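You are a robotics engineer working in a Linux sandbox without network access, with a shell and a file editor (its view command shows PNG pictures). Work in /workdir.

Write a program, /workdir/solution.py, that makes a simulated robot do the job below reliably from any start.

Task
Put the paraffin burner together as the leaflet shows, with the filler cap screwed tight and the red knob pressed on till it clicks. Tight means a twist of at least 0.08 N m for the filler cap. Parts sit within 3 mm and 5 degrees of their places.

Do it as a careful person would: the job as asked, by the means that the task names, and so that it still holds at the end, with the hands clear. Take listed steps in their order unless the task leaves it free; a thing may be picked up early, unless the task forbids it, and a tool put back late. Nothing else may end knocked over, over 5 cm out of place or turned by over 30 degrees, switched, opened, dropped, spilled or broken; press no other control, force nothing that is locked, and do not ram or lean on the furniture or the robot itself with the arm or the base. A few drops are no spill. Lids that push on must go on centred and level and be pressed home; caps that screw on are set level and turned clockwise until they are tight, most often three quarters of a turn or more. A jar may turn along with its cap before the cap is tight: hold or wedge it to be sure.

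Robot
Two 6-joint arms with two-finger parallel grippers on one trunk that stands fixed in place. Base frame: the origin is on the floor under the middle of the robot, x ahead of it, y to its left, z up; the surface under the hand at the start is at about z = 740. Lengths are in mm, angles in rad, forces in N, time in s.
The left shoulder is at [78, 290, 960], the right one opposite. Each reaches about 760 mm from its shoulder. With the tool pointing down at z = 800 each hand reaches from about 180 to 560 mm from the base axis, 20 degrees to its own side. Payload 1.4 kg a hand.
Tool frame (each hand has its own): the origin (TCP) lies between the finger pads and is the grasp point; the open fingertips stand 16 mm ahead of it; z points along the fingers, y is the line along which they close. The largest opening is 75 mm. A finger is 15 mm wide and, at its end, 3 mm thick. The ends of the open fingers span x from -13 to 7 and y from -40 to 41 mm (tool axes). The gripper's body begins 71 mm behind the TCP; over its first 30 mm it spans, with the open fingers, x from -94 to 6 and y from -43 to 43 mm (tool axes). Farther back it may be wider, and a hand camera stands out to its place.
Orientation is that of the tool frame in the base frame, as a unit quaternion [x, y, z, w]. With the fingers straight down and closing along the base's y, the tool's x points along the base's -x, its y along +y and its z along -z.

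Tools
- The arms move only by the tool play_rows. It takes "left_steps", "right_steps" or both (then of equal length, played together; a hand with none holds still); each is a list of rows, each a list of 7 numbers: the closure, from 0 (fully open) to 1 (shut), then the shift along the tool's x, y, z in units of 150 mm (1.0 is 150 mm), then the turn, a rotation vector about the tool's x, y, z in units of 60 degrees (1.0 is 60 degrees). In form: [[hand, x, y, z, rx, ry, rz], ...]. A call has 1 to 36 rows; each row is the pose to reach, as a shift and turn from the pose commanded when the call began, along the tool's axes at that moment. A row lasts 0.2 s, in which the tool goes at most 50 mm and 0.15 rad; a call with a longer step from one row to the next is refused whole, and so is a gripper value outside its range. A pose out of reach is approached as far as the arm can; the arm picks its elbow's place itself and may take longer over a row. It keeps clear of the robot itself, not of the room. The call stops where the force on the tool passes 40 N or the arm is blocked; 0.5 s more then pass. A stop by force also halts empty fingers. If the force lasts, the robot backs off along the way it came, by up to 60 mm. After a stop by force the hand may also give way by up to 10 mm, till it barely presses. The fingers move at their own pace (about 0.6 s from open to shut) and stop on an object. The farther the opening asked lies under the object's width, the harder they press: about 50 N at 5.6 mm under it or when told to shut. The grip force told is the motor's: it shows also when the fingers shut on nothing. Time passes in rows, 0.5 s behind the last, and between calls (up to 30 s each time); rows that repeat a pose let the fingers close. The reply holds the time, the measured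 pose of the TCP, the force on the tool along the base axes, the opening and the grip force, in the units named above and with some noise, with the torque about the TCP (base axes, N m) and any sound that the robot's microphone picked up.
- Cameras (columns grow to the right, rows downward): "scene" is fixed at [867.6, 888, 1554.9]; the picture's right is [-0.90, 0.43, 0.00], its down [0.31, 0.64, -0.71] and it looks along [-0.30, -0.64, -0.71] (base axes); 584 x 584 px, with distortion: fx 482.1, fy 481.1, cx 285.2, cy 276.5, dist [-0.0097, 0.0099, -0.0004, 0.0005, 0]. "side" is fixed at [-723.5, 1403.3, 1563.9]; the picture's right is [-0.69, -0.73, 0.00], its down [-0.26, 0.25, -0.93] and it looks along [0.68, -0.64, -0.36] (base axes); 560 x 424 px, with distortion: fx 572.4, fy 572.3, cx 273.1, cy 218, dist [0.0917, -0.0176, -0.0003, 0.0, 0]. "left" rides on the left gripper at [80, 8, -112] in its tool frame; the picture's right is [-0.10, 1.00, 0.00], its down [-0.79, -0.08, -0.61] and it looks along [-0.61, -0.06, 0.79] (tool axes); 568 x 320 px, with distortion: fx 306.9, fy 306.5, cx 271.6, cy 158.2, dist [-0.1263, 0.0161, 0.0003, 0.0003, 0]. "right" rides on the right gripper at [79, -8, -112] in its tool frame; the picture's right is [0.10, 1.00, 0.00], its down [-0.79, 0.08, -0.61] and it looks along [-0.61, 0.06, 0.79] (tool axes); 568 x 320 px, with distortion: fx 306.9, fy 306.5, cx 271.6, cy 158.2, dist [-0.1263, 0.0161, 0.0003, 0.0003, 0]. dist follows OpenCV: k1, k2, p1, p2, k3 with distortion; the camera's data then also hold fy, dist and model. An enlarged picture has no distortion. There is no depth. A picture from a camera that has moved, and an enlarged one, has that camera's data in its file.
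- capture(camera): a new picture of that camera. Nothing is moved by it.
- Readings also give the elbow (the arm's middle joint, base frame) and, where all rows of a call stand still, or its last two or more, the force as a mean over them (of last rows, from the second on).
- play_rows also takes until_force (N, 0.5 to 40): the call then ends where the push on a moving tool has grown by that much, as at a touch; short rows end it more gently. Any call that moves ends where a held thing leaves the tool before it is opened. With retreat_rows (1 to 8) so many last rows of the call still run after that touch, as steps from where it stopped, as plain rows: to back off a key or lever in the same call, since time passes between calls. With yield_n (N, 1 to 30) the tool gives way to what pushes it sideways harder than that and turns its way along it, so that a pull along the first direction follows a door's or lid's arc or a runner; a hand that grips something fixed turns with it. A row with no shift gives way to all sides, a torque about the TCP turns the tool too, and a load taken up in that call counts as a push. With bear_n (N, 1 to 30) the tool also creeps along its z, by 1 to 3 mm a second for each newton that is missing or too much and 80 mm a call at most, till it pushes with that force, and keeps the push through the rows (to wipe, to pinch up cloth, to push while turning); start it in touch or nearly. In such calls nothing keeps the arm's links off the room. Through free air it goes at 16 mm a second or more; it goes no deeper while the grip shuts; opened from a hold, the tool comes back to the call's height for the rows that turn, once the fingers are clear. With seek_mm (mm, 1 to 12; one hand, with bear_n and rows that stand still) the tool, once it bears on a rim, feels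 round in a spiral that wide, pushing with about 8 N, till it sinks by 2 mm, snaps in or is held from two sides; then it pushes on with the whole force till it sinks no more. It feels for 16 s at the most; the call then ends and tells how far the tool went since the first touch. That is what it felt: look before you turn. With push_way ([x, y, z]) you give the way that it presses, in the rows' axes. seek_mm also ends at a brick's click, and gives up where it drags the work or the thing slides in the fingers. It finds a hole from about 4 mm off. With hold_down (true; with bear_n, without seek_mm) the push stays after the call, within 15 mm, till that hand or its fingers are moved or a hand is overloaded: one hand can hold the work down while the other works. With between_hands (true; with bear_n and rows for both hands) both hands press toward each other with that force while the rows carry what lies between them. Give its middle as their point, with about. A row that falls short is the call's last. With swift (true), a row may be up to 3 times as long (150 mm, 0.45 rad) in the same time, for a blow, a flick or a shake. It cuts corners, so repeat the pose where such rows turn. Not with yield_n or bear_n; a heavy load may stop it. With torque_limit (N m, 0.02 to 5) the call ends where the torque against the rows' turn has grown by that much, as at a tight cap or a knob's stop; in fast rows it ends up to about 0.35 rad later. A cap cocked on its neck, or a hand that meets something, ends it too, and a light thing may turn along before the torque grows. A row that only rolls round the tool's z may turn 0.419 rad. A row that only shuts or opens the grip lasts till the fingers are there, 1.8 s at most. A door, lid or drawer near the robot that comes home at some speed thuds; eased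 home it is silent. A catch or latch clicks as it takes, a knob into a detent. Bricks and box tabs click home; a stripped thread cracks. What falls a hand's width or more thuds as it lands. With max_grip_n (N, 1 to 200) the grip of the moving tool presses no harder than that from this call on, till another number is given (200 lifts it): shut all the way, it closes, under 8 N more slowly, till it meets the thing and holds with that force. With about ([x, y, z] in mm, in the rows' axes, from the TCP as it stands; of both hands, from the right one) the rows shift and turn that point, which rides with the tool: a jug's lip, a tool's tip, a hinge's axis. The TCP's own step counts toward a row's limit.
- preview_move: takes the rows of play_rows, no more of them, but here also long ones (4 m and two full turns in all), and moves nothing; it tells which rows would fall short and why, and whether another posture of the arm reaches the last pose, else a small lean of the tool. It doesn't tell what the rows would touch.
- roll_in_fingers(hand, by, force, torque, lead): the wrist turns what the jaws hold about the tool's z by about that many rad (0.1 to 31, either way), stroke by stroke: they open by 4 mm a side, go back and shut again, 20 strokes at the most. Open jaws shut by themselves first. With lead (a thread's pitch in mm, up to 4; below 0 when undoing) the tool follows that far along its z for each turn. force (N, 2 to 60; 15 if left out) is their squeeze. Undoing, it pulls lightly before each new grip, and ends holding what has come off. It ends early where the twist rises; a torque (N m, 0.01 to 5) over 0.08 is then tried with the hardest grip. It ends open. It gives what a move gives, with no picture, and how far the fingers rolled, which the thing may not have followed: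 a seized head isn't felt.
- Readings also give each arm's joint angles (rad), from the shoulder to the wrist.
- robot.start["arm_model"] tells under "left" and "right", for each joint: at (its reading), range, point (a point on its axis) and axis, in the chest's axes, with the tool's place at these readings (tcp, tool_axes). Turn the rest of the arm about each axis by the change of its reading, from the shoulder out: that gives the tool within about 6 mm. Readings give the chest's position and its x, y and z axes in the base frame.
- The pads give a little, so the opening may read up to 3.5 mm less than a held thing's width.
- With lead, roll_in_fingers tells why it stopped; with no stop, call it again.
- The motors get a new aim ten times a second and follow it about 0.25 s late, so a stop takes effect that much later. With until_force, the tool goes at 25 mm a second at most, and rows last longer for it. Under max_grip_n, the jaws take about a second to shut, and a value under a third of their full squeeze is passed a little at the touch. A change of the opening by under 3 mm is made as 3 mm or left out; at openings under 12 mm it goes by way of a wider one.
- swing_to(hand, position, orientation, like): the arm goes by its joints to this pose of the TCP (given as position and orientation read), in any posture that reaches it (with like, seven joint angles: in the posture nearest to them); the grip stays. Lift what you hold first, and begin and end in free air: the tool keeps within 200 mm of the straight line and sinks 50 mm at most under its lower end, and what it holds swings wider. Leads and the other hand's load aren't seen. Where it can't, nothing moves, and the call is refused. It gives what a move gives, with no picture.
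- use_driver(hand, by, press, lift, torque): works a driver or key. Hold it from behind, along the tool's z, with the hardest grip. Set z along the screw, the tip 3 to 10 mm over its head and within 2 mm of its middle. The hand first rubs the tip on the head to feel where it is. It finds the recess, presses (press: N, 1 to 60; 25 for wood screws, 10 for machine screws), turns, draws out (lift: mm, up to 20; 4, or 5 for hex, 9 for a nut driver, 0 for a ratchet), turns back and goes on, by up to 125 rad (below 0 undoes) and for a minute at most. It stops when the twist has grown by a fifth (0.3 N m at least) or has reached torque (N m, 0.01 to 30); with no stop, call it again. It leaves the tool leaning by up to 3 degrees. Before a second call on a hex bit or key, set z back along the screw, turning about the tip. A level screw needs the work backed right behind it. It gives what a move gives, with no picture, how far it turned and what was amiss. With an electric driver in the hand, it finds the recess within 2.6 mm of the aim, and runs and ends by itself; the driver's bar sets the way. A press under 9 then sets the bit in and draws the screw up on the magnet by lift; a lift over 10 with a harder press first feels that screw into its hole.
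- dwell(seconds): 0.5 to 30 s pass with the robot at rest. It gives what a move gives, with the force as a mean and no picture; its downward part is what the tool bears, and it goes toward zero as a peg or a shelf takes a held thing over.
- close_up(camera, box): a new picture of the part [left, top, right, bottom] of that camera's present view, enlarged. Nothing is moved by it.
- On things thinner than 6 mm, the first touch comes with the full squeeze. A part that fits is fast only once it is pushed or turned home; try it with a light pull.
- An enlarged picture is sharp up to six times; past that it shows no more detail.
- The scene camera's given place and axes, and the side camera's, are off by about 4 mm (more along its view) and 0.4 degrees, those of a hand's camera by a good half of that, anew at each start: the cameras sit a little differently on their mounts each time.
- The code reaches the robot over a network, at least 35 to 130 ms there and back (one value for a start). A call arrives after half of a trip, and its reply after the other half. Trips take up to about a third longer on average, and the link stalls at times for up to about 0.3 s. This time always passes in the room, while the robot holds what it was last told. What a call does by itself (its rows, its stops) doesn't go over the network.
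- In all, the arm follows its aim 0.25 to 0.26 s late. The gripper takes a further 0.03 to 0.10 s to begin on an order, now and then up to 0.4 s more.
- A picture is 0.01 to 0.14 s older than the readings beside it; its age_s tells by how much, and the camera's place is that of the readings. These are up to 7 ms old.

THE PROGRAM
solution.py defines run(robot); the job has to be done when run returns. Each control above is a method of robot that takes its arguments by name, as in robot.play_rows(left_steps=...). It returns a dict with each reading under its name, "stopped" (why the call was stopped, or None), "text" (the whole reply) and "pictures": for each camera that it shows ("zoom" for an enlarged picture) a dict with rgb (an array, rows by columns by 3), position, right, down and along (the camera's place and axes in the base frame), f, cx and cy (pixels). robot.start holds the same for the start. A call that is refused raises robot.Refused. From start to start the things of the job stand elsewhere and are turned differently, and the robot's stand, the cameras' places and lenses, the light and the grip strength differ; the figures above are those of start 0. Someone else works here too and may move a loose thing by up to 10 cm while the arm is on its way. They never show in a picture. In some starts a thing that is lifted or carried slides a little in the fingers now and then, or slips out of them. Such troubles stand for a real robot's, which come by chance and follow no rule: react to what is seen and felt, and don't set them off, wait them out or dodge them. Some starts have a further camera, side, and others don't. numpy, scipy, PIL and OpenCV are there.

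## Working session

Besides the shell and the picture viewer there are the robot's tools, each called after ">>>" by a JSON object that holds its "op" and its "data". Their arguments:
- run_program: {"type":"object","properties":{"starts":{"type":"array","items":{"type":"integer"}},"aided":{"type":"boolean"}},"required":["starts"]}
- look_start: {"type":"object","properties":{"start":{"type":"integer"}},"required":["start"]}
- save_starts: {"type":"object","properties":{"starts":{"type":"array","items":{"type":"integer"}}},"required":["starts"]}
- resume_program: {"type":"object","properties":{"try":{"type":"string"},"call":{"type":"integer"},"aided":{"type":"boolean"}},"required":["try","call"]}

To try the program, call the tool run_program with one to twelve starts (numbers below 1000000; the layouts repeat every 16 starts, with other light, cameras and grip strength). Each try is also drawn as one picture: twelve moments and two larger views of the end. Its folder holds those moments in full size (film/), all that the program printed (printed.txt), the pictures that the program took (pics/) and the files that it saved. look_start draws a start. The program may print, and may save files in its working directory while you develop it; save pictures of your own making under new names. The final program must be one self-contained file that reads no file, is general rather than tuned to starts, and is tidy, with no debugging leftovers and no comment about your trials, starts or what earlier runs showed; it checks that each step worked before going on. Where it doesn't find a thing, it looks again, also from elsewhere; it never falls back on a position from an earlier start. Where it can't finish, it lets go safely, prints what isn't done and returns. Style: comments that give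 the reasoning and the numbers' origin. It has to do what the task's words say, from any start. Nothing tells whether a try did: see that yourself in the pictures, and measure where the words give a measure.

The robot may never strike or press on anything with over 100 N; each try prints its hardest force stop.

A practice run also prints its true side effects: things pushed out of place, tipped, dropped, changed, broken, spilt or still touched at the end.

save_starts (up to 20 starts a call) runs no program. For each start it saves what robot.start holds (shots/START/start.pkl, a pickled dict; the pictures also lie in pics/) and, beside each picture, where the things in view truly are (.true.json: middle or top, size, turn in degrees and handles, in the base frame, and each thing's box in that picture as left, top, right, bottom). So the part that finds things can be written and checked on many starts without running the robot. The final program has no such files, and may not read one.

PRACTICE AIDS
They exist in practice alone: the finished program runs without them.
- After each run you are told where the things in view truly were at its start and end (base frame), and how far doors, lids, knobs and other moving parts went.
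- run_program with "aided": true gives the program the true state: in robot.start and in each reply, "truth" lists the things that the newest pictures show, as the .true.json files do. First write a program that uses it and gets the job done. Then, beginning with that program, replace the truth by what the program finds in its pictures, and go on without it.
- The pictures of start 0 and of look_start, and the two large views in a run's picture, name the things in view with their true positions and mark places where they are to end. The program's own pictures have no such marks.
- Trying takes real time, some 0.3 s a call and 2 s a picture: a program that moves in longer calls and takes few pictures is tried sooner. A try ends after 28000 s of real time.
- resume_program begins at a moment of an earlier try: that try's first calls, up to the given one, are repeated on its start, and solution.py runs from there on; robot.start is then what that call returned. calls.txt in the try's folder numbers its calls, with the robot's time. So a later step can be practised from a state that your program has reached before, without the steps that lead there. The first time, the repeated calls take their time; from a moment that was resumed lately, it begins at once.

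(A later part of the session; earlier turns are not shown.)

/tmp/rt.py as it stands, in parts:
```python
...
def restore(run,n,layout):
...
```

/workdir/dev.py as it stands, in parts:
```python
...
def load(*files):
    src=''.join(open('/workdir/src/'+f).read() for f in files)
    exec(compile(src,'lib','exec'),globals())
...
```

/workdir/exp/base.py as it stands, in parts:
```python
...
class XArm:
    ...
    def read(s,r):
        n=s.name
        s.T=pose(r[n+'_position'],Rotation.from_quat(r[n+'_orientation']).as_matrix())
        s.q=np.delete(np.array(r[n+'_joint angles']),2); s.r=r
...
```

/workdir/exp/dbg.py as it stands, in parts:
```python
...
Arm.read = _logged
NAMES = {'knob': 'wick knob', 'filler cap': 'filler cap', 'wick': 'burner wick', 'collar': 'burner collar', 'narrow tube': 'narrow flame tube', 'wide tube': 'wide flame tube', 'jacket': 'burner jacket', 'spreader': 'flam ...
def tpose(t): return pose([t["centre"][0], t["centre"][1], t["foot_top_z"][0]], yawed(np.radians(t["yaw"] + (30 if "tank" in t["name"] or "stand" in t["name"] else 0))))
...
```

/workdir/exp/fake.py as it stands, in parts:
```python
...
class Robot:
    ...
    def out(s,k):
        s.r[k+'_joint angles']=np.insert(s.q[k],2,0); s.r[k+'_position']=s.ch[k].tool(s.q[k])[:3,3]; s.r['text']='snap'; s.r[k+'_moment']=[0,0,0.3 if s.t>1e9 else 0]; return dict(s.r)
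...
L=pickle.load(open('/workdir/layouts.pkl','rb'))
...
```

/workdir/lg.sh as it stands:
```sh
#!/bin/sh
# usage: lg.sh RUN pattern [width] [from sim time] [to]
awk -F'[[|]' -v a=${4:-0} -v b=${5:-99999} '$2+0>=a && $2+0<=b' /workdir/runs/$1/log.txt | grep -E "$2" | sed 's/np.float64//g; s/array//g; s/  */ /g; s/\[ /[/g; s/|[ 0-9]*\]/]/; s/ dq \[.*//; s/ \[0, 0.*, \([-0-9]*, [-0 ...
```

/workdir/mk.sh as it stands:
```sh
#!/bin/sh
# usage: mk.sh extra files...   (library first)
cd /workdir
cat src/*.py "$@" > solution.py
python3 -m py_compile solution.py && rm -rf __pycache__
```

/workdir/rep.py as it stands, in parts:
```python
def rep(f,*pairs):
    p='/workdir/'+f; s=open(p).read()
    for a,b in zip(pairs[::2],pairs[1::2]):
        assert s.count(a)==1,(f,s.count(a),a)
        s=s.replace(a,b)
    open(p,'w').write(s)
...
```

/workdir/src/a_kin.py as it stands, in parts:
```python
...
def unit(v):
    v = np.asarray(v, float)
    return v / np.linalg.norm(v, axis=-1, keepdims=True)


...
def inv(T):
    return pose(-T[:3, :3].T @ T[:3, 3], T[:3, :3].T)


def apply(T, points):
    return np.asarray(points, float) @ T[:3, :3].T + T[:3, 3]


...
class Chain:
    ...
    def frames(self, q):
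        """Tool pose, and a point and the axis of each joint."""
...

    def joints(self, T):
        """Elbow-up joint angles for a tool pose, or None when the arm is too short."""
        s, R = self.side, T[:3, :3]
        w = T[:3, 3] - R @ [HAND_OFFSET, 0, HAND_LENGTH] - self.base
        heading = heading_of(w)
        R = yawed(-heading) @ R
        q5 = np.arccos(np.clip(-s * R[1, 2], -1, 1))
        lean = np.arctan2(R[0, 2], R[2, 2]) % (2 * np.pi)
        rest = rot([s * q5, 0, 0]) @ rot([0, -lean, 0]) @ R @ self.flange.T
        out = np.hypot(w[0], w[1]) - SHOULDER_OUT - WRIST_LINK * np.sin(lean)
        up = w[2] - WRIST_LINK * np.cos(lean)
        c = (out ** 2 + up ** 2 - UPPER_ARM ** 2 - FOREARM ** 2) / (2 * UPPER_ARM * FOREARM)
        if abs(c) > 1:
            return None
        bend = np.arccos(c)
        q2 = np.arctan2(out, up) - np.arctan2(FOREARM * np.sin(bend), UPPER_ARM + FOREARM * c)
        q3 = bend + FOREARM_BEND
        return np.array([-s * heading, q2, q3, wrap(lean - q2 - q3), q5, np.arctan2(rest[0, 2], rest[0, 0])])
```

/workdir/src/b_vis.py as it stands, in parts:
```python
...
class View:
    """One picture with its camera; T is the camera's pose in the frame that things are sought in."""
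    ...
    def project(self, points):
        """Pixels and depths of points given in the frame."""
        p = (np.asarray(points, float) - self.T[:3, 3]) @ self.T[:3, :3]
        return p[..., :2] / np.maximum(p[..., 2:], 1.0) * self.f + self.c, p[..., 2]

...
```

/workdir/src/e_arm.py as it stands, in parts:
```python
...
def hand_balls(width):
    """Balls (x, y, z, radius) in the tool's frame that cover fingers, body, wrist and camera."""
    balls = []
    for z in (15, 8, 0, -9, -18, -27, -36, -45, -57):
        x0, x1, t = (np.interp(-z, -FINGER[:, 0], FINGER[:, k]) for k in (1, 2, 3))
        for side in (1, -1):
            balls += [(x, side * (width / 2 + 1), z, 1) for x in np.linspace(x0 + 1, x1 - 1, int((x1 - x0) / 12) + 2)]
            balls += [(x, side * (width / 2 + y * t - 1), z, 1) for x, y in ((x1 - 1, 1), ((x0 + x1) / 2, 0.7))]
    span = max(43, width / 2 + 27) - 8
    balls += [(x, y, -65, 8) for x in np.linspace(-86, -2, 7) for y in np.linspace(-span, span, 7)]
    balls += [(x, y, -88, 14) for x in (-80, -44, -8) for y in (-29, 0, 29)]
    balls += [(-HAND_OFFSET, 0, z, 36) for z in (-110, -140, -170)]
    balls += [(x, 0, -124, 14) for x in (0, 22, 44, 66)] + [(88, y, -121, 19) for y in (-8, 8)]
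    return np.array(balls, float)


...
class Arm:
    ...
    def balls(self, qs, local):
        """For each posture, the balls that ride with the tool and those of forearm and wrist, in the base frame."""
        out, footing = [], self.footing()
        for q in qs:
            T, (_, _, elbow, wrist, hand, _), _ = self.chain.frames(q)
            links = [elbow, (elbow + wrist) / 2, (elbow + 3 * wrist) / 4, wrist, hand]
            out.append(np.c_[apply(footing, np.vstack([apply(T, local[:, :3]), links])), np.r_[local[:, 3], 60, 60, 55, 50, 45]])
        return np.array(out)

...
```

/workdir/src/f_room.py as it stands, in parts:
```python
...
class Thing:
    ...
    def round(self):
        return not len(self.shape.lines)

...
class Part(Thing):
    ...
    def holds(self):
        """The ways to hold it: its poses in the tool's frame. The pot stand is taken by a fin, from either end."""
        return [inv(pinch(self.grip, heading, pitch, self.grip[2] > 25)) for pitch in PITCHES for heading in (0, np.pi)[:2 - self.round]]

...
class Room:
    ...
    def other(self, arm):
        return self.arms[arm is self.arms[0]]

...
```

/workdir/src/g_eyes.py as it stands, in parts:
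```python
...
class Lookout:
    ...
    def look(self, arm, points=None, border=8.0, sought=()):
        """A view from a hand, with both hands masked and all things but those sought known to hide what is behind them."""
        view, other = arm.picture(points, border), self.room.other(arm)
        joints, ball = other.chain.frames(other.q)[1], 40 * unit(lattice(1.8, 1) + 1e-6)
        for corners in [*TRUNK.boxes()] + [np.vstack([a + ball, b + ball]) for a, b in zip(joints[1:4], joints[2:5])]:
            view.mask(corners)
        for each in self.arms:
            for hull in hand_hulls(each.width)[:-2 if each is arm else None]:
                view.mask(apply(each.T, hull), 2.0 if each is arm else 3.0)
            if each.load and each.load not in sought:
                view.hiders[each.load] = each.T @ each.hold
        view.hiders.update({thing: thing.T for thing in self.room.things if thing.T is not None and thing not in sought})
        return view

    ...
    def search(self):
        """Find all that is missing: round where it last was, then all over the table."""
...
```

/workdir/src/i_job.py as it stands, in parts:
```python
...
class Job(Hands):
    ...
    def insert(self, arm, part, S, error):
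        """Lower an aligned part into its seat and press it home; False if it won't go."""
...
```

View /workdir/v/a.png

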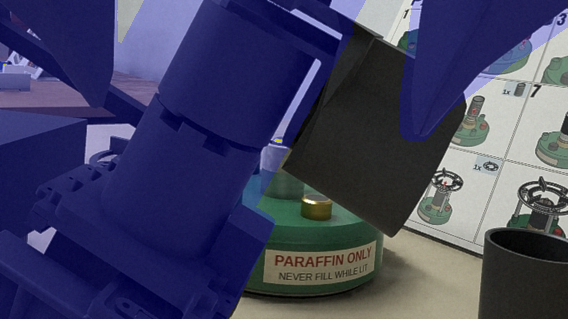

